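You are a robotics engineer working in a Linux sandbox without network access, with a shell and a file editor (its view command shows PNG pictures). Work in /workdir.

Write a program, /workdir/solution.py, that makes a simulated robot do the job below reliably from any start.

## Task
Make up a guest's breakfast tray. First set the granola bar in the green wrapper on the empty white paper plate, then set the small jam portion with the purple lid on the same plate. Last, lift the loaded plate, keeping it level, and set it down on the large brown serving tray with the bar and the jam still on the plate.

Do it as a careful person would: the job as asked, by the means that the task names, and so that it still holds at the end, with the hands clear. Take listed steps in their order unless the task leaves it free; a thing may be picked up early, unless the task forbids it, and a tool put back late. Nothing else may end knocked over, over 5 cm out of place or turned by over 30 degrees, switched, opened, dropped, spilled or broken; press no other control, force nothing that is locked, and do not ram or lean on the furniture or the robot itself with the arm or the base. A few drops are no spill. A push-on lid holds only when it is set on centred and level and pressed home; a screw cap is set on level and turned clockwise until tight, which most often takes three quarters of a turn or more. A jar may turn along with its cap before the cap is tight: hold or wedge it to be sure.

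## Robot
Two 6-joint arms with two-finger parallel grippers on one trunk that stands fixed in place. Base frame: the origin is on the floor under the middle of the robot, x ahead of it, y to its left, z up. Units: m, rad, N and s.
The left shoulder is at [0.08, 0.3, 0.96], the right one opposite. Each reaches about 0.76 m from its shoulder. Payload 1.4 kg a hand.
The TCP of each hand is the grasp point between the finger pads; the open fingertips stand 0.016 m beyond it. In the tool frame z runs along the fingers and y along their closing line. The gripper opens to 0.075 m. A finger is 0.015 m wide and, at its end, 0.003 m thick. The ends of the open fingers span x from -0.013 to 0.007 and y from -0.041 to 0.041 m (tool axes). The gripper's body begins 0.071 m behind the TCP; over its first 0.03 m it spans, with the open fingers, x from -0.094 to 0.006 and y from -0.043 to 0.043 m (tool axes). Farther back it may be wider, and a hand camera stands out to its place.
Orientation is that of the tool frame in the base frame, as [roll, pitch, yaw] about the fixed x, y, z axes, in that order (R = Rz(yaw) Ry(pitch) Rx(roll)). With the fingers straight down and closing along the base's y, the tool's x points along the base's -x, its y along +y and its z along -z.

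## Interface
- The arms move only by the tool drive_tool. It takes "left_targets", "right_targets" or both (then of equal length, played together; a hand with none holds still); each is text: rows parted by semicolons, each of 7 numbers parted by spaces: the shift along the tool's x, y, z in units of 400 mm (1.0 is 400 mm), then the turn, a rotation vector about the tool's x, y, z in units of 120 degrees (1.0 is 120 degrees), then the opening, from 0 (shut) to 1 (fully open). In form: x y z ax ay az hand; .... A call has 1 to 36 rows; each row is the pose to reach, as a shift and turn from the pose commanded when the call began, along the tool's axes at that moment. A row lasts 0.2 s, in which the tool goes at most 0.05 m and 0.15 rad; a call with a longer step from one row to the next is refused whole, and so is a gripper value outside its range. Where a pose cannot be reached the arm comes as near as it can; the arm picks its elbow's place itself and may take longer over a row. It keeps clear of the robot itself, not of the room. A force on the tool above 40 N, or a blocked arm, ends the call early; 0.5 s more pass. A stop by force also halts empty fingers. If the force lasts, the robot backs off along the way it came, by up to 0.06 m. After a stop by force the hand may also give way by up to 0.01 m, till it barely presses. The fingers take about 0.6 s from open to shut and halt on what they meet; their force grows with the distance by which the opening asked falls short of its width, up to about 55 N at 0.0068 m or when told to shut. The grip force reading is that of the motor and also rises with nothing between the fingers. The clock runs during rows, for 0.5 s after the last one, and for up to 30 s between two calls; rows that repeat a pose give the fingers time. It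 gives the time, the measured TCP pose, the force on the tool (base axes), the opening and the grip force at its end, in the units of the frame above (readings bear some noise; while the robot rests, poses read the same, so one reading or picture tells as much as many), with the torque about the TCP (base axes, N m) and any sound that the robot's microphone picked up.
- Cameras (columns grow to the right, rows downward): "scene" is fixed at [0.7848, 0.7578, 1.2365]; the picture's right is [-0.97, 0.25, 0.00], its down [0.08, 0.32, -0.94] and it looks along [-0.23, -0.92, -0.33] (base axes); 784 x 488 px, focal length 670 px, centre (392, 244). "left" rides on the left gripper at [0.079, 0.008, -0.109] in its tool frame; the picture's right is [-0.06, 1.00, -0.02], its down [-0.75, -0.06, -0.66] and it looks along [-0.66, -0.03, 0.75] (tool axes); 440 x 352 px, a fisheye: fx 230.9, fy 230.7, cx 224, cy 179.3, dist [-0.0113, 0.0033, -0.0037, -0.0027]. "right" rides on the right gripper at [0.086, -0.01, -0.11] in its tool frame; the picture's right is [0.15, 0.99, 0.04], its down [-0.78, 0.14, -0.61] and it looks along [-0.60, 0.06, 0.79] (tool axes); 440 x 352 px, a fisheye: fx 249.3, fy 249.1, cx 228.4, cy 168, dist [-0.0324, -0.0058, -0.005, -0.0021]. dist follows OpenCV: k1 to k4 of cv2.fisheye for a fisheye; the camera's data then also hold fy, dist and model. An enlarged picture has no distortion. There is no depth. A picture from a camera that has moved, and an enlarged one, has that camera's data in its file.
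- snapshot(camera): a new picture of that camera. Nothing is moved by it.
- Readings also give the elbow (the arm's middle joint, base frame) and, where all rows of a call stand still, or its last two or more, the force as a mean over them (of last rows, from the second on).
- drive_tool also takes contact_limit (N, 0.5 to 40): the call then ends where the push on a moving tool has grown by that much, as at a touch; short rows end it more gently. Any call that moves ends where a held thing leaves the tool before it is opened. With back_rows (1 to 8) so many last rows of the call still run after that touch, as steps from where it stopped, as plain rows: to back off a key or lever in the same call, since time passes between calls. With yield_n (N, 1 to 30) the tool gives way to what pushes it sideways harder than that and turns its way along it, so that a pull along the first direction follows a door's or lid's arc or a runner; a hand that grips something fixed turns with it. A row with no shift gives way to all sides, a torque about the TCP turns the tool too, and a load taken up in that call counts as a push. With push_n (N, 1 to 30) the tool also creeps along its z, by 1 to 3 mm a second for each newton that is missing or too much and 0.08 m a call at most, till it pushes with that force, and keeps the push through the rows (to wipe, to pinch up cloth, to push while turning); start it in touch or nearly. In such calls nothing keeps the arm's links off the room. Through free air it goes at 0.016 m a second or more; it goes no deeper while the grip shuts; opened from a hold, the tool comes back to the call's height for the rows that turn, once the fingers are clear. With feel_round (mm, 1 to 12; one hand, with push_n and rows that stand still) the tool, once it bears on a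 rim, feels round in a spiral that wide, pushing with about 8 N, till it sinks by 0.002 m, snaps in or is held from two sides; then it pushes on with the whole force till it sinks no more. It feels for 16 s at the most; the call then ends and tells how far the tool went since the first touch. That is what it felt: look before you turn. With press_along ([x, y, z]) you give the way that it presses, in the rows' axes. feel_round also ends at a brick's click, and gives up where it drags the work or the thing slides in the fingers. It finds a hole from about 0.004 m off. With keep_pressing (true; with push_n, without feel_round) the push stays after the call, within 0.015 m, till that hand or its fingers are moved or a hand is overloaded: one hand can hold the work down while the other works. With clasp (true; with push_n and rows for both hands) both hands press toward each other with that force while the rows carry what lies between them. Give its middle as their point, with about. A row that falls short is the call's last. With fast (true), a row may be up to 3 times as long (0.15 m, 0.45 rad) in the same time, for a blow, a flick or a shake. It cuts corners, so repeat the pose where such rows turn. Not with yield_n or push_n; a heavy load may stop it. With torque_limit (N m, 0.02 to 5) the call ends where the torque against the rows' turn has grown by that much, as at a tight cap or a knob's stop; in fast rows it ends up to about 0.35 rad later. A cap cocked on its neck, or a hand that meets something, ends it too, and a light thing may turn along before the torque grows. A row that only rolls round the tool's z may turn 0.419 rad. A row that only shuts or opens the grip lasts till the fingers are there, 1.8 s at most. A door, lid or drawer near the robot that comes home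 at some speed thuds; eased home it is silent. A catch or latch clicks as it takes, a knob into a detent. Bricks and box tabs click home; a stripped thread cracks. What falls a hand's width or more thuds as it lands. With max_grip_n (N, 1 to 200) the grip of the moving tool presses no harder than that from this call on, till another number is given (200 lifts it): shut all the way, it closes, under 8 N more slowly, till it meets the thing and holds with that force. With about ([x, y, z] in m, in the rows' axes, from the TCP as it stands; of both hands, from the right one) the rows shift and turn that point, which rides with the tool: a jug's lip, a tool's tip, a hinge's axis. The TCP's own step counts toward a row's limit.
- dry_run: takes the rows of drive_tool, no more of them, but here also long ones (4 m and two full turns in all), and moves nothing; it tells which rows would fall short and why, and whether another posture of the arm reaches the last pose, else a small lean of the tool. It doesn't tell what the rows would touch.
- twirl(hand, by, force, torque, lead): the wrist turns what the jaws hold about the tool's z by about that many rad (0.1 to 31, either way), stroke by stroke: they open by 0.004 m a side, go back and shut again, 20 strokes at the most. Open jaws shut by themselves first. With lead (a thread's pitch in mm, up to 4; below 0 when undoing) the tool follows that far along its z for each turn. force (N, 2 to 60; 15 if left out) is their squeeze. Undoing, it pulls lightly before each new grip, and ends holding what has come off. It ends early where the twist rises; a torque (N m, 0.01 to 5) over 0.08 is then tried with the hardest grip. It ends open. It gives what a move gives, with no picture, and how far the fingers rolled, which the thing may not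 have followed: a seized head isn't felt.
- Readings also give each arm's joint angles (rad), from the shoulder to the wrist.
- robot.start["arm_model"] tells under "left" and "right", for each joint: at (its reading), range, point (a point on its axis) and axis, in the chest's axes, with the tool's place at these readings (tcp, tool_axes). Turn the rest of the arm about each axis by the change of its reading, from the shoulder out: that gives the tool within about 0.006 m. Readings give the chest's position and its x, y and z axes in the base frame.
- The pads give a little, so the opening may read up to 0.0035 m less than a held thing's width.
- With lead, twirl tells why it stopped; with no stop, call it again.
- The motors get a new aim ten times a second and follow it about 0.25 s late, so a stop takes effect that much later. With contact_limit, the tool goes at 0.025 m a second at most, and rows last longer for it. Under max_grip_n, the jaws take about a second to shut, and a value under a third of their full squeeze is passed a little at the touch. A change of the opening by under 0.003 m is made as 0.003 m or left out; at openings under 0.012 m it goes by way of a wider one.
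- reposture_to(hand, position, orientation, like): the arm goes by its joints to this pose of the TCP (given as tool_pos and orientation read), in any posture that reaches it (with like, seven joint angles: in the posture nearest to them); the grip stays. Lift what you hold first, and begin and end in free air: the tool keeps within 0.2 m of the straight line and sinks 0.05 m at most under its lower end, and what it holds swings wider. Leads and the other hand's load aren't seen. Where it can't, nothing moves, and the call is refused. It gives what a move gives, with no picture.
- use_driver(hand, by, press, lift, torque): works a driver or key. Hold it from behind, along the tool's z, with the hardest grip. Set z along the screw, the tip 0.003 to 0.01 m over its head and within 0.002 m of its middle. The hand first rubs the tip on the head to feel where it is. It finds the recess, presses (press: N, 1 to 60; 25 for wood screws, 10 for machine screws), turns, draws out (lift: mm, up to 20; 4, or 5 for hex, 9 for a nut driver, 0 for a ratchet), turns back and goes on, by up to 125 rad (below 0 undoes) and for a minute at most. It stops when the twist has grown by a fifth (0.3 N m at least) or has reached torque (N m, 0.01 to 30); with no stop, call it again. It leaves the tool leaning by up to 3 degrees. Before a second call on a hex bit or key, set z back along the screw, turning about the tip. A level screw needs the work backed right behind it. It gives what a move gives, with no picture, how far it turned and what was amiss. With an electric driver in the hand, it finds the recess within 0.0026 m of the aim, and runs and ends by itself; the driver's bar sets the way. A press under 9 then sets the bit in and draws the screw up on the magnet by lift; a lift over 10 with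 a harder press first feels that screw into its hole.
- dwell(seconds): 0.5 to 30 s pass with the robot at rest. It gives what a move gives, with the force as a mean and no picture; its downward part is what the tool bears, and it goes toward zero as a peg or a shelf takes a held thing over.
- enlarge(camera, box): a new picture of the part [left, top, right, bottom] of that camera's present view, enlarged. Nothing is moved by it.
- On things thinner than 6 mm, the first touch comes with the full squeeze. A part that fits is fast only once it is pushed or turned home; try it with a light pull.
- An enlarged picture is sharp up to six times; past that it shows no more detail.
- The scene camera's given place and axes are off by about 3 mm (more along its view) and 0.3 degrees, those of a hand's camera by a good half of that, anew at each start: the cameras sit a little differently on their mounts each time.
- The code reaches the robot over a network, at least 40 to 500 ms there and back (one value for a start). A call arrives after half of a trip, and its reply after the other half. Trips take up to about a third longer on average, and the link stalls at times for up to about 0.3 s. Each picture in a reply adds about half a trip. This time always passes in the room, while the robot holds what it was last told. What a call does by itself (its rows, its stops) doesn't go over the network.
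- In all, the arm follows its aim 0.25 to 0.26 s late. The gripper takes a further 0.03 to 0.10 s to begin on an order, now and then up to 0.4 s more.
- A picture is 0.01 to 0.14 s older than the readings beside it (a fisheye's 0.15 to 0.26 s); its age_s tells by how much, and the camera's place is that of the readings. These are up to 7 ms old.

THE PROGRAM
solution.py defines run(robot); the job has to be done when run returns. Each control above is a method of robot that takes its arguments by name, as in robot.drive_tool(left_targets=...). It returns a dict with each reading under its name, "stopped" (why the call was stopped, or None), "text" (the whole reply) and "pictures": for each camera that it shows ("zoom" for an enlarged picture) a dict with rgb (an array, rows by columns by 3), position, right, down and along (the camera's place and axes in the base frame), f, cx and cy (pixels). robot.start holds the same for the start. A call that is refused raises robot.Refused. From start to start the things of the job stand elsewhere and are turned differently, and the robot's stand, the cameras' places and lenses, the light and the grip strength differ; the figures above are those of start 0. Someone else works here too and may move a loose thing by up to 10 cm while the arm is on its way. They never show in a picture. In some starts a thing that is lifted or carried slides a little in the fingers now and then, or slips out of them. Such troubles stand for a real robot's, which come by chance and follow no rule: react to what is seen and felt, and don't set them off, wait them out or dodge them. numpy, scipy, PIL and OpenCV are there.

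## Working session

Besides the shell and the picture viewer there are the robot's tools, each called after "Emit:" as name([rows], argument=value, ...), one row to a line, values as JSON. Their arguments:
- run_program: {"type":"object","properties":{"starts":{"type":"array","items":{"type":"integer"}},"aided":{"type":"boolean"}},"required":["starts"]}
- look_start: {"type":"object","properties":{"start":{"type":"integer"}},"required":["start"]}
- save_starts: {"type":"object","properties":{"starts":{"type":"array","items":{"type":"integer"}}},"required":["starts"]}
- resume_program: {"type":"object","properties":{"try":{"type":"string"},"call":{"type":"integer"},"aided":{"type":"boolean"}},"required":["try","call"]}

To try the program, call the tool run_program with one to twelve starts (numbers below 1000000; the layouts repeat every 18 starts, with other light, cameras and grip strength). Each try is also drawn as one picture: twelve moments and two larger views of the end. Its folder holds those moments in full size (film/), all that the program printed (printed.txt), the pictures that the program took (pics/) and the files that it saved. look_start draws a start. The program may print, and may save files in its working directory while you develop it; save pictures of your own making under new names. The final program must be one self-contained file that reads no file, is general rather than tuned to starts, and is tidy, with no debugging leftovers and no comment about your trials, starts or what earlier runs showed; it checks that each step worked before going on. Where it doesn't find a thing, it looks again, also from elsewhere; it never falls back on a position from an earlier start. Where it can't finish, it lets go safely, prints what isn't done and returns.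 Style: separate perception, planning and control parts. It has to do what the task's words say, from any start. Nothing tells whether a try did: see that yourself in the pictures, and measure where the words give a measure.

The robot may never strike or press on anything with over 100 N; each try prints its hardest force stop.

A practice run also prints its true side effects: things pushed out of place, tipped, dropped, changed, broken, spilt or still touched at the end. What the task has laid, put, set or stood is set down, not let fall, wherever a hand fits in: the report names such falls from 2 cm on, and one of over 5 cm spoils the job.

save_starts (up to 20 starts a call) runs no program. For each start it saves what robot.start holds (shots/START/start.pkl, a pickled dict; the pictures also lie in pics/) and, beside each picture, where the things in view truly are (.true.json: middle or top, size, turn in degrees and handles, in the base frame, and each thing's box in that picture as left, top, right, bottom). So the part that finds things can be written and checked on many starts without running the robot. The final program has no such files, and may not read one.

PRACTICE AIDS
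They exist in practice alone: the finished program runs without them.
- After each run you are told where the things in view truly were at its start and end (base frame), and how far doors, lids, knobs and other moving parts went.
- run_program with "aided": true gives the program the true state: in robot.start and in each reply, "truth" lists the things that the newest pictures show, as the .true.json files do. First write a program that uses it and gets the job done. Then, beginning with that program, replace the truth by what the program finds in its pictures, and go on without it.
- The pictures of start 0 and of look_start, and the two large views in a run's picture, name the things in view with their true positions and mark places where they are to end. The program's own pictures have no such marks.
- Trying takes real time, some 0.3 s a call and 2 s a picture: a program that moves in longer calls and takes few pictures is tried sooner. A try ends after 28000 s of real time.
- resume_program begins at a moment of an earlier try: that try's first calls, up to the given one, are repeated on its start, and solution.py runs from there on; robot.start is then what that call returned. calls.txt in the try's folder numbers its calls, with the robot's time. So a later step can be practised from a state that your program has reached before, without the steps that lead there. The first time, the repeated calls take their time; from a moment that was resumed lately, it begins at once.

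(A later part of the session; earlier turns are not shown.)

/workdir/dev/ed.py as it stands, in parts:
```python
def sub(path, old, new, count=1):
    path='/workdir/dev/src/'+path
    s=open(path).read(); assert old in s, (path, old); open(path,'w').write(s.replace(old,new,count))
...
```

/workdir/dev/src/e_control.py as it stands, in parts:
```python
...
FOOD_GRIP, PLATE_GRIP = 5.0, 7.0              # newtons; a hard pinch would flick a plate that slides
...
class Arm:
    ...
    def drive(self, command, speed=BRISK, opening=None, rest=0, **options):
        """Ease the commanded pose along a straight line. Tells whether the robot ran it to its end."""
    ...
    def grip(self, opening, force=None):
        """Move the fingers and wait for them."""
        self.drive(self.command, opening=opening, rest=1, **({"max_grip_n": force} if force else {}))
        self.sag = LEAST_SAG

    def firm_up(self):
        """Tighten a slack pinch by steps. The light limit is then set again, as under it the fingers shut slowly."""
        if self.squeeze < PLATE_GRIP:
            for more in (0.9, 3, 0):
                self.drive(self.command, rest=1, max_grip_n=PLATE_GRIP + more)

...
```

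```bash
cd /workdir/dev; python3 an14.py ../runs/090_* | tail -60; cat x20.py
```

```text
123 15 lim12 d96>96 t2>1 hop 6/24/3 2.1/9 1.6/11 2.1/12 2.1/13 2.1/12 2.1/13
128 27 lim12 d98>99 t1>1 hop 4/17J/0 2.2/10 1.9/14 1.9/14 1.9/14 1.9/14 1.9/14
128 34 lim10 d99>104 t2>4 hop 2/43BJ/2 2.2/9 1.9/12 1.9/13 1.9/13 1.9/13 1.9/13
129 22 lim10 d100>101 t1>7 hop 1/64J/37 2.1/9 2.1/9 1.8/13 1.8/12 1.8/12 1.8/13
140 35 lim15 d106>108 t2>6 hop 1/20B/1 1.9/17 1.9/16 1.9/17 1.7/18 1.7/18 1.7/19
216 7 lim12 d104>108 t0>12 hop 1/22/1 1.9/9 1.9/9 3.8/8 1.8/9 1.6/10 1.6/9
216 35 lim15 d107>108 t1>1 hop 1/21/1 2.9/15 2.9/14 2.6/19 2.6/18 2.6/19 2.6/19
310 34 lim15 d101>103 t1>5 hop 1/24/2 3.1/14 3.1/15 2.8/15 2.8/15 2.8/14 2.8/14
38 35 lim10 d104>104 t1>13 hop 2/35/2 2.0/9 3.0/7 3.3/8 3.0/8 2.6/6 2.6/6
lim10 cycles 142 events 32 d [ 97. 101. 107.] shut tilt [1. 3. 4.] end tilt [ 3.  6. 11. 14.] n>=9: 21
    shut hops [8, 8, 8, 8, 9, 9, 9, 9, 9, 11, 13, 14, 16] flips []
    carry hops [9, 10, 12, 18, 35, 42, 64] flips ['BJ', 'J']
    down hops [37] flips []
lim12 cycles 141 events 29 d [ 97. 101. 107.] shut tilt [1. 3. 4.] end tilt [ 4.  6. 11. 13.] n>=9: 23
    shut hops [8, 9, 9, 9, 9, 9, 10, 10, 11, 12, 12, 12, 14, 15, 16, 16, 17] flips []
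    carry hops [10, 17, 22, 24] flips ['J']
    down hops [] flips []
lim15 cycles 142 events 35 d [ 97. 101. 107.] shut tilt [ 1.  3. 14.] end tilt [ 3.   4.   6.9 13. ] n>=9: 11
    shut hops [8, 8, 9, 9, 10, 10, 10, 12, 12, 12, 13, 13, 14, 15, 15, 19] flips []
    carry hops [8, 10, 13, 20, 21, 24] flips ['B']
    down hops [] flips []


LOG = []
# name, bite, lower, sink, height, limit
MODES = [("lim12", .020, 0, .005, .033, (7.9, 10, 12)), ("lim15", .020, 0, .005, .033, (7.9, 10, 12, 15)), ("lim10", .020, 0, .005, .033, (7.9, 10))]
CYCLES = 36


def closeup(*a, **k):
    pass


def note(job, arm, k, mode, tag, look=True):
    r = job.robot.snapshot(camera="scene") if look else {}
    LOG.append(dict(k=k, mode=mode, tag=tag, p=arm.reading.p, R=arm.reading.R, w=arm.width, f=arm.squeeze,
                    truth={t["name"]: t for t in r.get("truth") or []}))
    if tag == "free":
        pickle.dump(LOG, open("log.pkl", "wb"))
    return LOG[-1]["truth"]


def rig(self, arm):
    global RIM_BITE
    rnd = np.random.default_rng(int(self.robot.start["left_tool_pos"][0] * 1e4))
    order = np.concatenate([rnd.permutation(len(MODES)) for _ in range(CYCLES)])
    grip = self.face_plate(arm)
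    DEBUG["save"] = False
    T = note(self, arm, -1, "", "free")
    plate = self.world.plate
    offset, home = plate.place[:2] - T["paper plate"]["centre"][:2], plate.place.copy()
    self.world.bar.state = self.world.jam.state = None
    for k in range(CYCLES):
        mode, RIM_BITE, lower, sink, height, limit = MODES[order[k]]
        c = np.array(T["paper plate"]["centre"])
        if any(n not in T or span(np.array(T[n]["centre"]) - c) > .085 for n in ("granola bar", "jam portion")):
            break
        plate.state[:2] = c[:2] + offset
        grip = arm.plan.rim_grip(grip[0].R)
        Z_ = turn(rnd.uniform(-8, 8) * DEG * UP)
        pose, inward = Pose(plate.place + Z_ @ (grip[0].p - plate.place) - lower * UP, Z_ @ grip[0].R), Z_ @ grip[1]
        arm.move(pose.shifted((lower + 0.002) * UP - (RIM_BITE + .008) * inward), GENTLE, RIM_OPENING)
        arm.settle(pose.shifted((lower + 0.001) * UP - (RIM_BITE + .006) * inward), 0.002)
        arm.drive(arm.command.shifted(pose.p - arm.pose.p - 0.003 * UP), GENTLE)
        for opening in (0.018, 0.011, 0.007, 0.0035):
            too_high = arm.pose.p[2] - (pose.p[2] - sink)
            arm.drive(arm.command.shifted(-0.6 * too_high * UP), GENTLE, opening, max_grip_n=7)
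        arm.grip(0, 7)
        for f in limit:
            arm.drive(arm.command, rest=1, max_grip_n=f)
        source = arm.pose
        note(self, arm, k, mode, "shut")
        up = source.dipped(-LOADED_DROOP, source.p).shifted((height + .014) * UP)
        side = np.cross(UP, inward)
        back = (home - plate.place) * [1, 1, 0] - .006 * inward
        for y in (0, .06, .12, .06, 1e-9):
            f = arm.squeeze
            arm.move(up.shifted(y * side + bool(y) * back), STEADY if y else GENTLE * (height + .014) / .047)
            note(self, arm, k, mode, "go", False)
            if not arm.width > PINCHED_RIM:
                break
        note(self, arm, k, mode, "end")
        if arm.width > PINCHED_RIM:
            arm.move(source.shifted(back - 0.001 * UP), GENTLE)
        self.draw_out(arm)
        T = note(self, arm, k, mode, "free")
    raise Unfinished("rig")


Job.serve = rig
```

```bash
cd /workdir/dev; cat src/e_control.py
```

```text
# ======================================================================================
# Control
# ======================================================================================

BRISK, STEADY, GENTLE = 0.03, 0.018, 0.008    # mean metres a row
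FOOD_GRIP, PLATE_GRIP = 5.0, 7.0              # newtons; a hard pinch would flick a plate that slides
STRETCH = 0.05                                # of the plate's way, between two checks of the pinch
LEAST_SAG, MOST_SAG = 0.012, 0.03             # how far under its command the joints' friction may leave a hand


class Arm:
    """Moves one arm. Poses given to it and by it are true ones, as far as its camera has told."""

    def __init__(self, robot, side, world):
        self.robot, self.side = robot, side
        self.kinematics = Kinematics(robot.start, side)
        self.eye = Eye(side, [3 * DEG, 3 * DEG, 0.015])
        self.take(robot.start)
        self.command, self.opening, self.sag = self.reading, FULL_OPENING, LEAST_SAG
        self.joints_at_last_look = self.joints
        self.seen = set()       # what its camera has shown since a hand last touched anything
        camera = self.reading.inverse()(robot.start["pictures"][side]["position"])
        self.plan = Planner(world, self.kinematics, self.eye, camera)

    def take(self, reply):
        axes = Rotation.from_euler("xyz", reply[f"{self.side}_orientation"]).as_matrix()
        self.reading = Pose(np.array(reply[f"{self.side}_tool_pos"]), axes)
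        self.joints = np.array(reply[f"{self.side}_joint angles"])[Kinematics.JOINTS]
        self.width, self.squeeze = reply[f"{self.side}_gripper_width"], reply[f"{self.side}_finger_force"]

    def holds(self, least_width):
        return self.opening == 0 and self.width > least_width and self.squeeze > 1.5

    @property
    def pose(self):
        return self.eye.truly(self.reading)

    def within_reach(self, pose):
        """The pose, drawn in toward the shoulder as far as needed."""
        inward = heading(bearing(self.kinematics.base - pose(self.kinematics.wrist)))
        pulls = np.arange(0, 0.15, 0.0005)[:, None] * inward
        _, spare = self.kinematics.solve(pose.p + pulls, pose.R)
        return pose.shifted(pulls[np.argmax(np.minimum(spare, LEAST_SLACK))])

    def drive(self, command, speed=BRISK, opening=None, rest=0, **options):
        """Ease the commanded pose along a straight line. Tells whether the robot ran it to its end."""
        self.opening = self.opening if opening is None else opening
        line = np.linspace(0, 1, 21)
        path = [self.within_reach(self.command.toward(command, part)) for part in line]
        effort = np.cumsum([0] + [1e-6 + a.distance(b) for a, b in zip(path, path[1:])])
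        count = min(int(np.ceil(effort[-1] / speed)), 36 - rest)
        clock = np.minimum(np.arange(1, count + rest + 1) / count, 1)
        rows = []
        for part in np.interp(clock ** 2 * (3 - 2 * clock) * effort[-1], effort, line):
            aim = self.within_reach(self.command.toward(command, part))
            step = self.command.inverse() @ aim
            numbers = [*step.p / 0.4, *rotvec(step.R) / (120 * DEG), np.clip(self.opening / FULL_OPENING, 0, 1)]
            rows.append(" ".join(f"{n:.6f}" for n in numbers))
        reply = self.robot.drive_tool(**{f"{self.side}_targets": "; ".join(rows)}, **options)
        self.take(reply)
        trace(self.side[0], "t", reply["t"], "true", self.pose.p, "lag", ((self.reading.p - aim.p) * 1e3).round(1), "F", np.array(reply[f"{self.side}_force"]), "elb", self.joints[2], round(float(self.kinematics.solve(aim.p, aim.R)[0][2]), 2), "w", self.width, reply[f"{self.side}_finger_force"], *[f"{k}: {v}" for k, v in reply.items() if v and not k.startswith(("left_", "right_", "chest", "t", "pictures", "stops so", "left joints", "right joints", "stopped in"))])  #DBG
        self.command = self.reading if reply["stopped"] or "out of reach" in reply["text"] else aim
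        return not reply["stopped"]

    def move(self, pose, speed=BRISK, opening=None):
        return self.drive(self.eye.as_read(pose), speed, opening)

    def travel(self, pose, opening):
        """Go to a pose in free air; by the joints, if the straight way ends short or in an odd posture."""
        goal = self.eye.as_read(pose)
        posture = self.kinematics.solve(goal.p, goal.R)[0]
        self.drive(goal, BRISK, opening)
        if np.abs(self.joints - posture).max() > 0.3:
            self.take(self.robot.reposture_to(hand=self.side, position=goal.p.tolist(),
                                              orientation=Rotation.from_matrix(goal.R).as_euler("xyz").tolist(),
                                              like=np.insert(posture, 2, 0).tolist()))
            self.command = goal
            trace("REPOSTURE")  #DBG

    def rise(self, height):
        """Go straight up, if the hand is lower than this."""
        if self.pose.p[2] < height - 0.015:
            self.drive(self.command.shifted((height - self.pose.p[2]) * UP), STEADY)

    def settle(self, pose, tolerance=0.003, rounds=2):
        """Make up for the distance by which the soft joints rest off their command."""
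        goal = self.eye.as_read(pose)
        for _ in range(rounds):
            miss, twist = goal.p - self.reading.p, rotvec(goal.R @ self.reading.R.T)
            if np.linalg.norm(miss) < tolerance or np.linalg.norm(self.command.p - goal.p) > 0.02:
                break
            self.drive(Pose(self.command.p + 0.85 * miss, turn(0.85 * twist) @ self.command.R), GENTLE)

    def carry(self, pose, speed=STEADY):
        """Take a load to a pose, aiming high by as much as the hand may sink. Tells whether nothing stopped it."""
        for _ in range(3):
            done = self.move(pose.shifted(self.sag * UP), speed)
            low = pose.p[2] - self.pose.p[2]
            if not done or low < 0.002:
                break
            self.sag, speed = min(self.sag + low, MOST_SAG), GENTLE
        return done

    def carry_pinched(self, pose):
        """Take up a pose's height and tilt, then go there by short stretches while nothing shifts in the pinch.

        Tells whether it did so all the way.
        """
        swing, width, squeeze = rotvec(self.pose.R @ pose.R.T)[2], self.width, self.squeeze
        start = Pose(np.array([*self.pose.p[:2], pose.p[2]]), turn(swing * UP) @ pose.R)
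        for part in np.linspace(0, 1, 2 + int(start.distance(pose) / STRETCH)):
            done = self.carry(start.toward(pose, part), STEADY if part else GENTLE)
            watch(self.robot, f"part {part:.2f}")  #DBG
            if not done or abs(self.width - width) > 0.00015 or self.squeeze < 0.65 * squeeze:
                return False
        return True

    def grip(self, opening, force=None):
        """Move the fingers and wait for them."""
        self.drive(self.command, opening=opening, rest=1, **({"max_grip_n": force} if force else {}))
        self.sag = LEAST_SAG

    def firm_up(self):
        """Tighten a slack pinch by steps. The light limit is then set again, as under it the fingers shut slowly."""
        if self.squeeze < PLATE_GRIP:
            for more in (0.9, 3, 0):
                self.drive(self.command, rest=1, max_grip_n=PLATE_GRIP + more)

    def touch_down(self, pose, press=-0.002):
        """Lower the hand onto a surface expected at this pose, till it no longer follows its command.

        It then rests there, with the command `press` metres deeper than a bare touch needs.
        Gives how much higher than expected the surface was.
        """
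        goal = self.eye.as_read(pose)
        lag, step, free = 0.007, max(self.command.p[2] - goal.p[2] - 0.003, 0.004), True
        while self.command.p[2] > goal.p[2] - 0.035:
            before = self.reading.p[2]
            sideways = np.clip(0.5 * (goal.p - self.reading.p), -0.003, 0.003) * [free, free, 0]
            finished = self.drive(self.command.shifted(sideways - step * UP), GENTLE)
            behind = self.reading.p[2] - self.command.p[2]
            free = before - self.reading.p[2] > 0.0012 and behind < 0.012
            lag = behind if free else lag
            if not finished or behind > max(lag + 0.006, 0.007):
                break
            step = 0.004
        level = self.reading.p[2]
        trace("touched", (self.reading.p - goal.p) * 1e3)  #DBG
        for _ in range(4):
            excess = level - lag - press - self.command.p[2]
            if excess < 0.001 or self.reading.p[2] > level + 0.001:
                break
            self.drive(self.command.shifted(min(excess, 0.005) * UP), GENTLE)
        return level - goal.p[2]
```

```bash
cd /workdir/dev; cat src/f_task.py
```

```text
# ======================================================================================
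# The job
# ======================================================================================

ATTEMPTS = 16           # at handling a thing, in the whole job
LOOKS = 7               # on one approach
IN_THE_WAY = 0.012      # fingers that touch this much too high have come down on something else
PERCHED = 0.008         # and so has food that does
PINCHED_RIM = 0.0012    # the least opening that the fingers read with the plate between them
PINCH_SINK = 0.005


class Unfinished(Exception):
    """A step of the job cannot be done."""


class Job:
    def __init__(self, robot):
        self.robot = robot
        self.world = world = World(robot.start["chest position"][2])
        self.arms = [Arm(robot, side, world) for side in ("left", "right")]
        self.scene = Eye("scene", [0.3 * DEG, 0.3 * DEG, 0.015])
        self.steps = [(world.bar, world.plate), (world.jam, world.plate), (world.plate, world.tray)]
        self.steps_done = 0
        self.hindered = set()       # food that has met something on its way down to the plate
        self.last_arm = self.tray_in_scene = None

    def carry_out(self):
        """Work on the first step that is not seen to hold, till all of them are."""
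        self.survey()
        attempts = 0
        while self.steps_done < len(self.steps):
            thing, dish = self.steps[self.steps_done]
            arm = self.locate(thing, dish)
            built_upon = any(self.world.lies_on(*step) for step in self.steps[self.steps_done + 1:])
            if self.world.lies_on(thing, dish, wholly=not built_upon):
                self.steps_done += 1
                continue
            attempts += 1
            if attempts > ATTEMPTS:
                raise Unfinished(f"the {thing.name} does not get onto the {dish.name}")
            trace("==", thing.name, arm.side)  #DBG
            if thing is self.world.plate:
                self.serve(arm)
            else:
                self.load(arm, thing)
            self.steps_done, self.last_arm = 0, arm
            for arm in self.arms:
                arm.seen.clear()

    def give_up(self):
        """Set down whatever is held, and take the hands away."""
        for arm in self.arms:
            with suppress(self.robot.Refused):
                if arm.holds(PINCHED_RIM):
                    arm.touch_down(arm.pose.shifted(-0.015 * UP))
                    self.draw_out(arm)
                self.stand_back(arm)

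    # ---- looking ----

    def look_from_scene(self, wanted, ignored=()):
        view = View(self.robot.snapshot(camera="scene")["pictures"]["scene"])
        return self.world.read(view, self.scene, np.array([*WORK_MIDDLE, self.world.counter]), wanted, ignored)

    def survey(self):
        """A first look from the scene camera. The size of the dishes in it tells how high the counter is."""
        world = self.world
        for thing in self.look_from_scene([world.plate, world.tray]):
            thing.state[Z] -= self.scene.error[2]
        world.counter -= self.scene.error[2]
        self.scene.error[2] = 0

    def watch_tray(self, follow):
        """Note where the scene camera sees the tray; if asked, follow a move made since that note."""
        world, tray = self.world, self.world.tray
        believed = tray.state.copy()
        now = tray.state if self.look_from_scene([tray], [world.plate, *world.food]) else None
        if not follow:
            self.tray_in_scene = now
        elif now is not None and self.tray_in_scene is not None:
            moved = now - self.tray_in_scene
            trace("tray moved", moved)  #DBG
            if span(moved) > 0.03:
                believed[[X, Y, YAW]] += moved[[X, Y, YAW]]
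                self.tray_in_scene = now
        tray.state = believed

    def hand_view(self, arm, grasp=None):
        """A picture from a hand's camera, with the gripper and what it holds marked as being in the way."""
        view = View(self.robot.snapshot(camera=arm.side)["pictures"][arm.side])
        for part in (*finger_points(FINGER, arm.width), PALM):
            view.hide(arm.reading(part))
        if grasp:
            view.hide((arm.reading @ grasp.held)(grasp.corners * [1.1, 1, 1]))
        return view

    def look(self, arm, wanted, ignored=(), grasp=None):
        """Update the world from a hand's camera. Gives the things seen."""
        arm.eye.age(np.abs(arm.joints - arm.joints_at_last_look).max())
        arm.joints_at_last_look = arm.joints
        return self.world.read(self.hand_view(arm, grasp), arm.eye, arm.reading.p, wanted, ignored)

    def stand_back(self, arm, yaw=0.0):
        """Take an empty hand up to its lookout."""
        lookout = arm.plan.lookout(yaw)
        if arm.pose.distance(lookout) > 0.04:
            arm.rise(self.world.counter + 0.1)
            arm.travel(lookout, RIM_OPENING)

    def find(self, arm, things):
        """Look out for things with one hand, from several places if need be. Tells whether all were seen."""
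        for swing in np.array([0, 20, -20, 45, -45]) * DEG:
            missing = things - arm.seen
            if not missing:
                break
            for other in set(self.arms) - {arm}:
                self.stand_back(other)
            places = [thing.place for thing in missing if thing.state is not None] or [np.array([*WORK_MIDDLE, 0])]
            self.stand_back(arm, np.clip(arm.plan.outward(np.mean(places, axis=0)) + swing, -55 * DEG, 55 * DEG))
            beneath = {dish for thing, dish in self.steps if self.world.lies_on(thing, dish)}
            arm.seen |= self.look(arm, missing | beneath)
        return things <= arm.seen

    def locate(self, thing, dish):
        """Find a thing and the dish that it is to go on. Gives the arm to take it there."""
        pair = {thing, dish}

        def stretch(arm):
            return max((span(t.place - arm.kinematics.base) for t in pair if t.state is not None), default=0)

        checking = self.world.lies_on(thing, dish)
        for arm in sorted(self.arms, key=lambda arm: 0 if checking and arm is self.last_arm else stretch(arm)):
            if self.find(arm, pair):
                nearest = min(self.arms, key=stretch)
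                return nearest if not self.world.lies_on(thing, dish) and self.find(nearest, pair) else arm
        unseen = [t.name for t in (thing, dish) if not all(t in arm.seen for arm in self.arms)]
        raise Unfinished("cannot find the " + " or the ".join(unseen))

    # ---- the food ----

    def load(self, arm, food):
        """Set a piece of food on the plate; or, where it lies too far off or askew for that, make it lie handier."""
        grasp = self.close_in(arm, food)
        if grasp is None:
            return
        if grasp.opening == 0:
            self.draw_nearer(arm, food, grasp)
        elif self.pick_up(arm, grasp):
            trace("== put", food.name)  #DBG
            self.set_down(arm, food, grasp)

    def close_in(self, arm, food):
        """Bring the fingers just over a piece of food, under the hand's camera. Gives the grasp, or None."""
        grasp, distance, doubted = arm.plan.approach(food), 1, None
        for _ in range(LOOKS):
            if grasp is None or distance > 2:
                break
            aim = grasp.pose
            stand_off = aim.shifted((0.02 + 0.04 * distance) * UP - 0.045 * distance * aim.R[:, 2] * [1, 1, 0])
            arm.rise(stand_off.p[2] - 0.01)
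            arm.move(stand_off, opening=grasp.opening)
            if food not in self.look(arm, [food]):
                distance += 1
                continue
            grasp = arm.plan.approach(food, grasp)
            if grasp is None or span(grasp.pose.p - aim.p) > 0.02 or grasp.pose.distance(aim) > 0.06:
                continue
            hover = grasp.pose.shifted(0.024 * UP)
            arm.move(hover, STEADY, grasp.opening)
            arm.settle(hover, 0.004)
            seen_twice = doubted is not None and span(food.place - doubted) < 0.01
            if seen_twice or Reader(self.hand_view(arm), arm.eye, arm.reading.p, self.world.counter).still_there(food):
                return grasp
            doubted = food.place.copy()
        return None

    def draw_nearer(self, arm, food, grasp):
        """Slide a piece of food along with the fingertips hooked over it."""
        way = arm.plan.drag(food, grasp)
        arm.touch_down(grasp.pose, press=0.006)
        closeup(self.robot, arm.pose.p, "press")  #DBG
        arm.drive(arm.command.shifted(way), GENTLE)
        arm.drive(arm.command.shifted(0.03 * UP - 0.012 * unit(way)), GENTLE)
        closeup(self.robot, arm.pose.p, "drawn")  #DBG

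    def pick_up(self, arm, grasp):
        """Feel down to what the food lies on, grip it lightly and lift it. Tells whether it is held."""
        higher = arm.touch_down(grasp.pose)
        if higher > IN_THE_WAY:
            return False
        closeup(self.robot, arm.pose.p, "down")  #DBG
        arm.eye.error[2] -= higher
        arm.grip(0, FOOD_GRIP)
        width = grasp.size[1]
        gripped = abs(arm.width - width) < 0.012
        if gripped and arm.carry(arm.plan.carried(grasp.pose, grasp), GENTLE) and arm.holds(width / 2):
            closeup(self.robot, arm.pose.p, "held")  #DBG
            return True
        arm.grip(grasp.opening)
        return False

    def set_down(self, arm, food, grasp):
        """Set held food on the plate, and let go.

        It is set aside for a new look instead if the hold will not do, or the first time that it touches too high.
        """
        will_do = grasp.firm or self.world.lies_on(food, self.world.plate)
        goal = self.carry_to_plate(arm, food, grasp) if will_do else None
        if goal and self.lower(arm, grasp, goal) > PERCHED and food not in self.hindered:
            self.hindered.add(food)
            arm.carry(arm.plan.carried(arm.pose, grasp), GENTLE)
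            goal = None
        if goal is None:
            self.lower(arm, grasp, arm.plan.set_aside(food, grasp))
        if arm.holds(grasp.size[1] / 2):
            closeup(self.robot, arm.pose.p, "set")  #DBG
            arm.grip(arm.width + RELEASE)
        food.state[:2] = (arm.pose @ grasp.held).p[:2]
        food.state[YAW] += rotvec(arm.pose.R @ grasp.pose.R.T)[2]

    def carry_to_plate(self, arm, food, grasp):
        """Carry held food low to the plate and look where that is now. Gives the pose to set it down, or None."""
        goal = arm.plan.set_down(food, grasp)
        for _ in range(3):
            aim = goal
            if aim is None or not arm.carry(arm.plan.short_of(aim, grasp)):
                break
            self.look(arm, [self.world.plate], [food], grasp)
            goal = arm.plan.set_down(food, grasp, aim)
            if goal and span(goal.p - aim.p) < 0.03:
                break
        return goal

    def lower(self, arm, grasp, goal):
        """Lower held food till it touches, unless it has slipped out. Gives how much too high it came to rest."""
        if arm.holds(grasp.size[1] / 2) and arm.carry(arm.plan.carried(goal, grasp)):
            arm.move(goal.shifted(0.02 * UP), GENTLE)
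            arm.settle(goal.shifted(0.02 * UP), 0.004)
        return arm.touch_down(goal) if arm.holds(grasp.size[1] / 2) else 0

    # ---- the plate ----

    def serve(self, arm):
        """Take the loaded plate by its rim and set it on the tray."""
        self.watch_tray(follow=False)
        grip = self.face_plate(arm)
        if grip:
            self.pinch_rim(arm, *grip)
            if arm.holds(PINCHED_RIM):
                trace("== put plate")  #DBG
                self.put_plate(arm, arm.pose.inverse() @ self.world.plate.pose)
            self.draw_out(arm)

    def face_plate(self, arm):
        """Bring the open fingers down before the plate's rim. Gives the pose for the grip and the way in, or None."""
        world = self.world
        grip, close, doubted = arm.plan.rim_grip(), False, False
        for _ in range(LOOKS):
            if grip is None:
                break
            aim, inward = grip
            stand_off = aim.shifted(0.02 * UP - 0.04 * inward if close else 0.08 * UP - 0.06 * inward)
            arm.rise(stand_off.p[2])
            arm.move(stand_off, STEADY if close else BRISK, RIM_OPENING)
            if world.plate in self.look(arm, [world.plate], ignored=world.food):
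                grip = arm.plan.rim_grip(aim.R)
                steady = grip is not None and span(grip[0].p - aim.p) < 0.015
                if steady and close:
                    return grip
                close, doubted = steady, doubted and steady
            elif not close:
                break
            elif doubted:       # it has just been seen again from higher up, and had not moved
                return grip
            else:
                close, doubted = False, True
        return None

    def pinch_rim(self, arm, pose, inward):
        """Slide the fingers over the rim and shut them by small steps.

        The hand sinks as they shut, but the lower finger meets the rim first: the upper one would tip the plate.
        """
        arm.move(pose.shifted(0.002 * UP - 0.028 * inward), GENTLE)
        arm.settle(pose.shifted(0.001 * UP - 0.026 * inward), 0.002)
        arm.drive(arm.command.shifted(pose.p - arm.pose.p - 0.003 * UP), GENTLE)
        trace("miss", (arm.pose.p - pose.p) * 1e3)  #DBG
        closeup(self.robot, arm.pose.p + 0.04 * inward, "in")  #DBG
        for opening in (0.018, 0.011, 0.007, 0.0035):
            too_high = arm.pose.p[2] - (pose.p[2] - PINCH_SINK)
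            arm.drive(arm.command.shifted(-0.6 * too_high * UP), GENTLE, opening, max_grip_n=PLATE_GRIP)
        arm.grip(0, PLATE_GRIP)
        arm.firm_up()
        closeup(self.robot, arm.pose.p + 0.04 * inward, "shut")  #DBG

    def put_plate(self, arm, held):
        """Lift the pinched plate, carry it level and low to the tray, and set it down there.

        `held` is its pose in tool axes.
        """
        source, goal, arrived = arm.pose, None, False
        for _ in range(2 * LOOKS):
            self.watch_tray(follow=True)
            aim, goal = goal, arm.plan.landing(held, goal) or source
            carried, landed = way_down(goal)
            if arrived and span(goal.p - aim.p) < 0.02:
                closeup(self.robot, (arm.pose @ held).p, "over", 0.25)  #DBG
                arm.move(landed.shifted(0.016 * UP), GENTLE)
                break
            arrived = arm.carry_pinched(carried)
            arm.firm_up()
            if not arm.holds(PINCHED_RIM):
                break
            held = self.world.read_held_plate(self.hand_view(arm), arm.reading, held)
            trace("held", held.p, held.R[:, 2])  #DBG
        if arm.holds(PINCHED_RIM):
            arm.touch_down(goal)
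        self.world.carry_plate(arm.pose(held.p))
        closeup(self.robot, arm.pose.p, "landed")  #DBG

    def draw_out(self, arm):
        """Open the fingers, raise the wrist over any rim behind them, and draw them back."""
        tip, along = arm.command(0.016 * UP), arm.command.R[:, 2]
        arm.grip(arm.width + 0.0185)
        arm.drive(arm.command.dipped(10 * DEG, tip).shifted(0.004 * UP), GENTLE)
        arm.drive(arm.command.shifted(-0.04 * along), GENTLE)
        closeup(self.robot, arm.pose.p, "out")  #DBG


def run(robot):
    job = Job(robot)
    try:
        job.carry_out()
        print("Done: the plate stands on the tray with the granola bar and the jam on it.")
    except (Unfinished, robot.Refused) as trouble:
        job.give_up()
        print(f"Stopped: {trouble}.")
        for thing, dish in job.steps[job.steps_done:]:
            print(f"Not done, or not seen to be: the {thing.name} on the {dish.name}.")
```

```bash
cd /workdir; ls runs/090_* -d; ls runs/090_*128*/ ; cat dev/ev.sh; cat dev/an14.py
```

```text
runs/090_start123
runs/090_start128
runs/090_start129
runs/090_start130
runs/090_start137
runs/090_start140
runs/090_start149
runs/090_start216
runs/090_start307
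runs/090_start310
runs/090_start38
runs/090_start40
calls.txt
film
film.png
log.pkl
look01.jpg
look01.pkl
look02.jpg
look02.pkl
look03.jpg
look03.pkl
look04.jpg
look04.pkl
look05.jpg
look05.pkl
look06.jpg
look06.pkl
look07.jpg
look07.pkl
look08.jpg
look08.pkl
look09.jpg
look09.pkl
look10.jpg
look10.pkl
look11.jpg
look11.pkl
look12.jpg
look12.pkl
look13.jpg
look13.pkl
look14.jpg
look14.pkl
look15.jpg
look15.pkl
notes.txt
pics
printed.txt
solution.py
#!/bin/bash
# compact events
for d in "$@"; do echo -n "${d##*/}: "; grep -E "^(==|aside|REPO)|stopped" $d/notes.txt | sed -E 's/granola | portion|paper //g; s/^== //; s/ left//; s/^aside.*/ASIDE/; s/^[lr] t ([0-9.]+).*stopped/STOP@\1/' | cut -c1-60 | tr '\n' ';'; echo; done
import pickle,sys,numpy as np
from collections import defaultdict
S=defaultdict(list)
def food(T):
    P=T['paper plate'];c=np.array(P['centre']);y=np.radians(P['yaw'])
    R=np.array([[np.cos(y),np.sin(y)],[-np.sin(y),np.cos(y)]])
    return (np.array([R@(np.array(T[k]['centre'])-c)[:2] if k in T else [.5]*2 for k in('granola bar','jam portion')]),
            np.array([T[k]['tilt'] if k in T else 0 for k in('granola bar','jam portion')]))
def change(A,B):
    (a,ta),(b,tb)=food(A['truth']),food(B['truth'])
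    return np.linalg.norm(b-a,axis=1).max()*1e3,''.join(n for n,x in zip('BJ',np.abs(tb-ta)>50) if x)+'X'*int(np.linalg.norm(b,axis=1).max()>.09)
for d in sys.argv[1:]:
    if d[0]=='-': continue
    try: L=pickle.load(open(d+'/log.pkl','rb'))
    except Exception as e: print(d,e); continue
    before=L[0]
    for k in range(L[-1]['k']+1):
        C=[e for e in L if e['k']==k];tags={e['tag']:e for e in C}
        if 'free' not in tags: break
        dist=[np.linalg.norm((np.array(tags[t]['truth']['paper plate']['centre'])-tags[t]['p'])[:2])*1e3 for t in('shut','end')]
        tilt=[tags[t]['truth']['paper plate']['tilt'] for t in('shut','end')]
        h0,f0=change(before,tags['shut']);h1,f1=change(tags['shut'],tags['end']);h2,f2=change(tags['end'],tags['free'])
        W=np.array([[e['w']*1e3,e['f']] for e in C if e['tag'] in('shut','go')])
        event=np.ptp(W[:,0])>.45 or np.ptp(W[:,1])>2.5 or h1>6 or dist[1]-dist[0]>4
        S[C[0]['mode']].append(dict(event=event,h0=h0,h1=h1,h2=h2,f0=f0,f1=f1,f2=f2,t0=tilt[0],t=tilt[1],d=dist[0],w=W[0,0]))
        if '-a' in sys.argv or (max(h0,h1,h2)>20 or f0 or f1 or f2) and '-q' not in sys.argv:
            print(d.split('start')[-1],k,C[0]['mode'],f"d{dist[0]:.0f}>{dist[1]:.0f} t{tilt[0]}>{tilt[1]} hop {h0:.0f}{f0}/{h1:.0f}{f1}/{h2:.0f}{f2}",' '.join(f"{w:.1f}/{f:.0f}" for w,f in W))
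        before=tags['free']
for m,v in sorted(S.items()):
    g=lambda k,vv=v:np.array([x[k] for x in vv]);ev=[x for x in v if x['event']]
    print(m,'cycles',len(v),'events',len(ev),'d',np.percentile(g('d'),[5,50,95]).round(),'shut tilt',np.percentile(g('t0'),[50,95,100]),'end tilt',np.percentile(g('t'),[50,75,90,100]),'n>=9:',(g('t')>=9).sum())
    for n,k in(('shut',0),('carry',1),('down',2)):
        print('   ',n,'hops',sorted(int(x) for x in g(f'h{k}') if x>8),'flips',[x for x in map(str,g(f'f{k}')) if x])
```

```bash
cd /workdir/dev; python3 an14.py -a ../runs/090_start{123,307} | head -80
```

```text
123 0 lim12 d99>100 t2>1 hop 6/0/0 2.1/10 2.1/10 2.1/10 2.1/10 2.1/10 2.1/10
123 1 lim15 d97>98 t1>3 hop 3/14/1 3.0/15 3.0/14 3.0/15 3.0/15 3.0/14 3.0/15
123 2 lim10 d98>97 t2>4 hop 6/1/1 2.5/8 2.5/9 2.5/9 2.5/9 2.5/8 2.5/8
123 3 lim10 d97>101 t3>7 hop 4/1/0 2.1/8 2.1/8 2.3/9 2.3/9 2.3/9 2.3/9
123 4 lim12 d98>97 t2>3 hop 1/1/1 3.0/8 3.2/9 3.2/9 3.2/8 3.2/9 3.2/9
123 5 lim15 d97>98 t3>5 hop 14/1/1 2.3/15 2.3/15 2.3/15 2.3/15 2.3/14 2.3/14
123 6 lim12 d99>100 t0>2 hop 1/1/1 3.2/8 3.5/9 3.5/8 3.5/8 3.5/9 3.5/8
123 7 lim10 d99>99 t3>5 hop 9/1/1 2.1/8 2.1/8 2.1/9 2.1/9 2.1/8 2.1/8
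123 8 lim15 d100>100 t1>4 hop 1/1/1 3.0/14 3.0/14 3.0/15 3.0/15 3.0/14 2.8/12
123 9 lim10 d97>97 t1>2 hop 1/1/1 2.1/8 2.1/8 2.1/9 2.1/9 2.1/9 2.1/8
123 10 lim12 d97>97 t1>2 hop 0/0/1 2.1/10 2.1/10 2.1/10 2.1/10 2.1/10 2.1/9
123 11 lim15 d99>98 t2>3 hop 5/1/2 1.8/14 1.8/14 1.8/14 1.8/15 1.8/15 1.8/15
123 12 lim15 d95>97 t1>1 hop 4/3/1 1.8/15 2.1/11 2.1/11 2.1/11 2.1/11 2.1/11
123 13 lim10 d95>94 t1>1 hop 1/1/1 2.1/9 2.1/8 2.1/8 2.1/8 2.1/8 2.1/8
123 14 lim12 d106>105 t3>6 hop 5/1/0 2.3/9 2.3/10 2.3/10 2.3/10 2.5/10 2.5/10
123 15 lim12 d96>96 t2>1 hop 6/24/3 2.1/9 1.6/11 2.1/12 2.1/13 2.1/12 2.1/13
123 16 lim15 d100>100 t2>3 hop 1/1/2 1.8/15 1.8/14 1.8/14 1.8/14 1.8/14 1.8/14
123 17 lim10 d100>99 t3>4 hop 13/0/2 2.1/8 2.1/8 2.1/8 2.1/8 2.1/8 2.1/8
123 18 lim10 d101>103 t2>11 hop 10/3/2 2.1/9 2.1/8 4.4/7 4.1/7 3.2/6 2.5/8
123 19 lim12 d95>95 t2>1 hop 9/1/1 2.3/8 2.3/8 2.1/9 2.1/10 2.1/10 2.1/10
123 20 lim15 d97>100 t0>4 hop 1/2/1 1.8/15 1.8/14 1.8/14 1.8/14 1.8/14 1.8/14
123 21 lim12 d99>99 t3>4 hop 3/0/1 2.1/10 2.1/10 2.1/9 2.3/10 2.3/10 2.3/10
123 22 lim10 d102>102 t3>4 hop 3/1/1 2.1/8 2.1/8 2.1/8 2.1/9 2.1/8 2.1/8
123 23 lim15 d101>100 t2>3 hop 2/1/1 1.8/14 1.8/14 1.8/14 1.8/14 1.8/14 1.8/14
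123 24 lim10 d95>93 t1>1 hop 3/1/1 2.8/8 2.8/8 2.8/8 2.8/8 2.8/8 2.8/8
123 25 lim12 d99>98 t1>3 hop 1/1/1 2.1/7 2.1/8 2.1/8 2.1/8 2.1/8 2.1/8
123 26 lim15 d99>99 t2>3 hop 3/0/1 1.8/14 1.8/14 1.8/15 1.8/14 1.8/14 1.8/14
123 27 lim10 d94>97 t2>1 hop 3/1/1 2.3/9 2.3/7 2.3/7 2.3/7 2.3/8 2.3/7
123 28 lim15 d96>96 t2>1 hop 2/1/2 1.8/15 1.8/14 1.8/15 1.8/14 1.8/14 1.8/14
123 29 lim12 d96>97 t1>10 hop 2/2/2 2.1/8 2.1/8 3.9/9 3.9/9 3.0/10 3.0/9
123 30 lim15 d101>101 t0>2 hop 1/8/1 3.0/15 3.0/11 3.0/12 3.0/12 3.0/11 3.0/12
123 31 lim10 d96>95 t2>3 hop 3/1/1 2.1/8 2.1/9 2.1/9 2.1/8 2.1/8 2.1/8
123 32 lim12 d103>103 t2>11 hop 8/2/1 2.8/9 3.0/10 3.0/10 3.0/10 3.0/9 3.0/10
123 33 lim12 d95>95 t3>4 hop 15/1/2 2.1/10 2.1/10 2.1/10 2.1/10 2.1/10 2.1/10
123 34 lim15 d97>97 t0>1 hop 1/0/1 3.0/15 3.0/15 3.0/15 3.0/14 3.0/15 3.0/14
123 35 lim10 d95>93 t0>2 hop 1/1/1 2.1/8 2.1/8 2.1/9 2.1/8 2.1/8 2.1/8
307 0 lim12 d102>101 t2>1 hop 5/1/2 2.0/8 2.3/9 2.3/8 2.3/8 2.3/9 2.3/9
307 1 lim10 d102>103 t2>1 hop 3/1/1 2.0/8 2.0/9 2.0/9 2.0/8 2.0/9 2.0/8
307 2 lim15 d106>109 t14>0 hop 15/1/0 0.0/31 0.0/32
307 3 lim12 d103>101 t3>4 hop 3/1/0 2.3/10 2.3/10 2.3/10 2.3/10 2.3/10 2.3/9
307 4 lim15 d100>99 t1>2 hop 3/1/1 2.0/14 2.0/15 2.0/14 2.0/14 2.0/14 2.0/15
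307 5 lim10 d102>101 t1>2 hop 3/1/1 2.0/8 2.0/9 2.0/9 2.0/8 2.0/9 2.0/8
307 6 lim15 d101>107 t3>6 hop 1/2/1 2.0/15 2.0/14 2.0/13 2.0/13 2.0/14 2.0/13
307 7 lim12 d101>105 t0>9 hop 0/1/2 3.2/9 3.2/9 3.2/9 3.2/9 2.9/9 2.6/9
307 8 lim10 d102>102 t1>2 hop 1/1/1 2.0/9 2.0/8 2.0/8 2.0/8 2.0/9 2.0/9
307 9 lim12 d101>105 t1>4 hop 1/1/1 2.0/10 2.0/10 2.0/10 2.0/10 2.0/9 2.0/10
307 10 lim10 d102>105 t1>8 hop 3/3/0 2.0/8 2.0/8 2.3/10 2.3/9 2.3/10 2.3/9
307 11 lim15 d101>100 t0>1 hop 1/0/1 2.9/14 2.9/14 2.9/14 2.9/14 2.9/14 2.9/14
307 12 lim10 d102>102 t0>1 hop 1/1/1 2.9/9 2.9/9 2.9/9 2.9/9 2.9/9 2.9/9
307 13 lim15 d101>104 t2>2 hop 4/1/1 2.0/14 2.0/15 2.0/14 2.0/14 2.0/14 2.0/14
307 14 lim12 d102>102 t1>4 hop 1/2/1 2.6/9 2.9/8 2.9/8 2.9/8 2.9/8 2.9/8
307 15 lim10 d100>100 t2>1 hop 2/0/1 2.0/8 2.0/8 2.0/7 2.0/8 2.0/8 2.0/8
307 16 lim12 d101>101 t1>3 hop 1/1/0 3.2/9 3.2/8 3.2/8 3.2/8 3.2/8 3.2/8
307 17 lim15 d103>109 t1>11 hop 1/4/2 2.0/15 2.0/14 2.0/14 1.7/14 1.4/12 1.2/11
307 18 lim15 d102>101 t2>6 hop 4/2/1 2.6/14 2.6/15 2.6/14 2.6/14 2.0/12 2.0/11
307 19 lim12 d102>102 t3>5 hop 2/2/1 2.0/9 2.0/8 2.0/8 2.0/8 2.0/8 2.0/9
307 20 lim10 d103>103 t3>11 hop 5/3/2 2.0/8 2.0/8 4.1/7 3.8/6 3.2/6 3.2/6
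307 21 lim12 d101>101 t2>2 hop 4/1/1 2.0/10 2.0/10 2.0/10 2.0/10 2.0/9 2.0/10
307 22 lim10 d101>100 t0>1 hop 1/0/1 2.0/8 2.0/8 2.0/8 2.0/9 2.0/8 2.0/8
307 23 lim15 d101>105 t0>2 hop 4/1/1 2.0/14 2.0/14 2.0/15 2.0/14 2.0/14 1.7/14
307 24 lim15 d101>103 t0>1 hop 1/1/1 3.2/14 3.2/15 2.9/13 2.9/13 2.9/12 2.9/13
307 25 lim12 d102>102 t1>3 hop 2/2/1 3.2/9 3.2/8 3.2/8 3.2/8 3.2/9 3.2/8
307 26 lim10 d101>103 t2>2 hop 2/18/0 2.9/8 2.3/13 2.3/13 2.3/13 2.3/14 2.3/13
307 27 lim15 d102>106 t2>3 hop 4/3/1 2.0/15 2.0/14 2.0/14 1.7/14 1.7/14 1.7/14
307 28 lim10 d102>103 t0>2 hop 2/5/1 3.2/9 3.5/8 3.2/8 3.2/8 3.2/8 3.2/8
lim10 cycles 22 events 4 d [ 95. 101. 102.] shut tilt [2. 3. 3.] end tilt [ 2.   4.   7.9 11. ] n>=9: 2
    shut hops [8, 9, 13] flips []
    carry hops [18] flips []
    down hops [] flips []
lim12 cycles 21 events 3 d [ 95. 101. 103.] shut tilt [2. 3. 3.] end tilt [ 3.  4.  9. 11.] n>=9: 3
    shut hops [8, 15] flips []
    carry hops [24] flips []
    down hops [] flips []
lim15 cycles 22 events 8 d [ 96. 101. 103.] shut tilt [ 1.5  3.  14. ] end tilt [ 3.    3.75  5.9  11.  ] n>=9: 1
    shut hops [13, 15] flips []
    carry hops [8, 13] flips []
    down hops [] flips []
```

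```bash
cd /workdir/dev; python3 - <<'EOF'
from ed import *
sub('e_control.py', '''FOOD_GRIP, PLATE_GRIP = 5.0, 7.0              # newtons; a hard pinch would flick a plate that slides
''', '''FOOD_GRIP = 5.0                               # newtons
PLATE_GRIPS = (7.0, 7.9, 10.0, 12.0, 15.0)    # the pinch shuts softly and tightens by steps, so as not to jolt the food
''')
sub('e_control.py', '''    def firm_up(self):
        """Tighten a slack pinch by steps. The light limit is then set again, as under it the fingers shut slowly."""
        if self.squeeze < PLATE_GRIP:
            for more in (0.9, 3, 0):
                self.drive(self.command, rest=1, max_grip_n=PLATE_GRIP + more)

''', '')
sub('f_task.py', '''GENTLE, opening, max_grip_n=PLATE_GRIP)
        arm.grip(0, PLATE_GRIP)
        arm.firm_up()
''', '''GENTLE, opening, max_grip_n=PLATE_GRIPS[0])
        for force in PLATE_GRIPS:
            arm.grip(0, force)
''')
sub('f_task.py', '''            arm.firm_up()
''', '')
EOF
grep -n "PLATE_GRIP\|firm_up" src/*.py; cat mk.sh; ./mk.sh final && python3 -c "import sys; sys.path.insert(0,'..'); import solution"; awk 'length>120' ../solution.py; grep -c "trace\|closeup\|DBG" ../solution.py; wc -l ../solution.py; cp ../solution.py final_v3.py
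```

```text
src/e_control.py:7:PLATE_GRIPS = (7.0, 7.9, 10.0, 12.0, 15.0)    # the pinch shuts softly and tightens by steps, so as not to jolt the food
src/f_task.py:292:            arm.drive(arm.command.shifted(-0.6 * too_high * UP), GENTLE, opening, max_grip_n=PLATE_GRIPS[0])
src/f_task.py:293:        for force in PLATE_GRIPS:
#!/bin/bash
# mk.sh extra.py : debug build ; mk.sh final : clean build
cd /workdir/dev
if [ "$1" = final ]; then cat src/[a-f]_*.py | grep -v '#DBG$' > ../solution.py; else cat src/*.py "$@" > ../solution.py; fi
python3 chk.py $([ "$1" = final ] && echo all)
UNUSED run
8
1512 ../solution.py
```

```bash
cd /workdir/dev; grep -n "trace\|closeup\|DBG\|watch(" ../solution.py
```

```text
519:            sighting, misfit, shown, traced = self.trace_dish(thing, expected, doubt, tries)
521:            merit = traced - max(0.22, 0.35 * shown) - np.interp(moved, [0.02, 0.11, 0.16], [0, 0.08, 0.3])
524:                if traced > CLEAR * shown:
528:    def trace_dish(self, thing, expected, doubt, tries):
556:        traced = ring_score(view, ring, thing.polarity, 0) - UNSEEN * (1 - view.shows(ring).mean())
557:        return sighting, misfit, view.shows_edges(ring).mean(), traced
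736:        sighting, _, shown, traced = reader.trace_dish(pinch, pinch.state, doubt, 8000)
737:        if traced > max(CLEAR * shown, 0.36):
```

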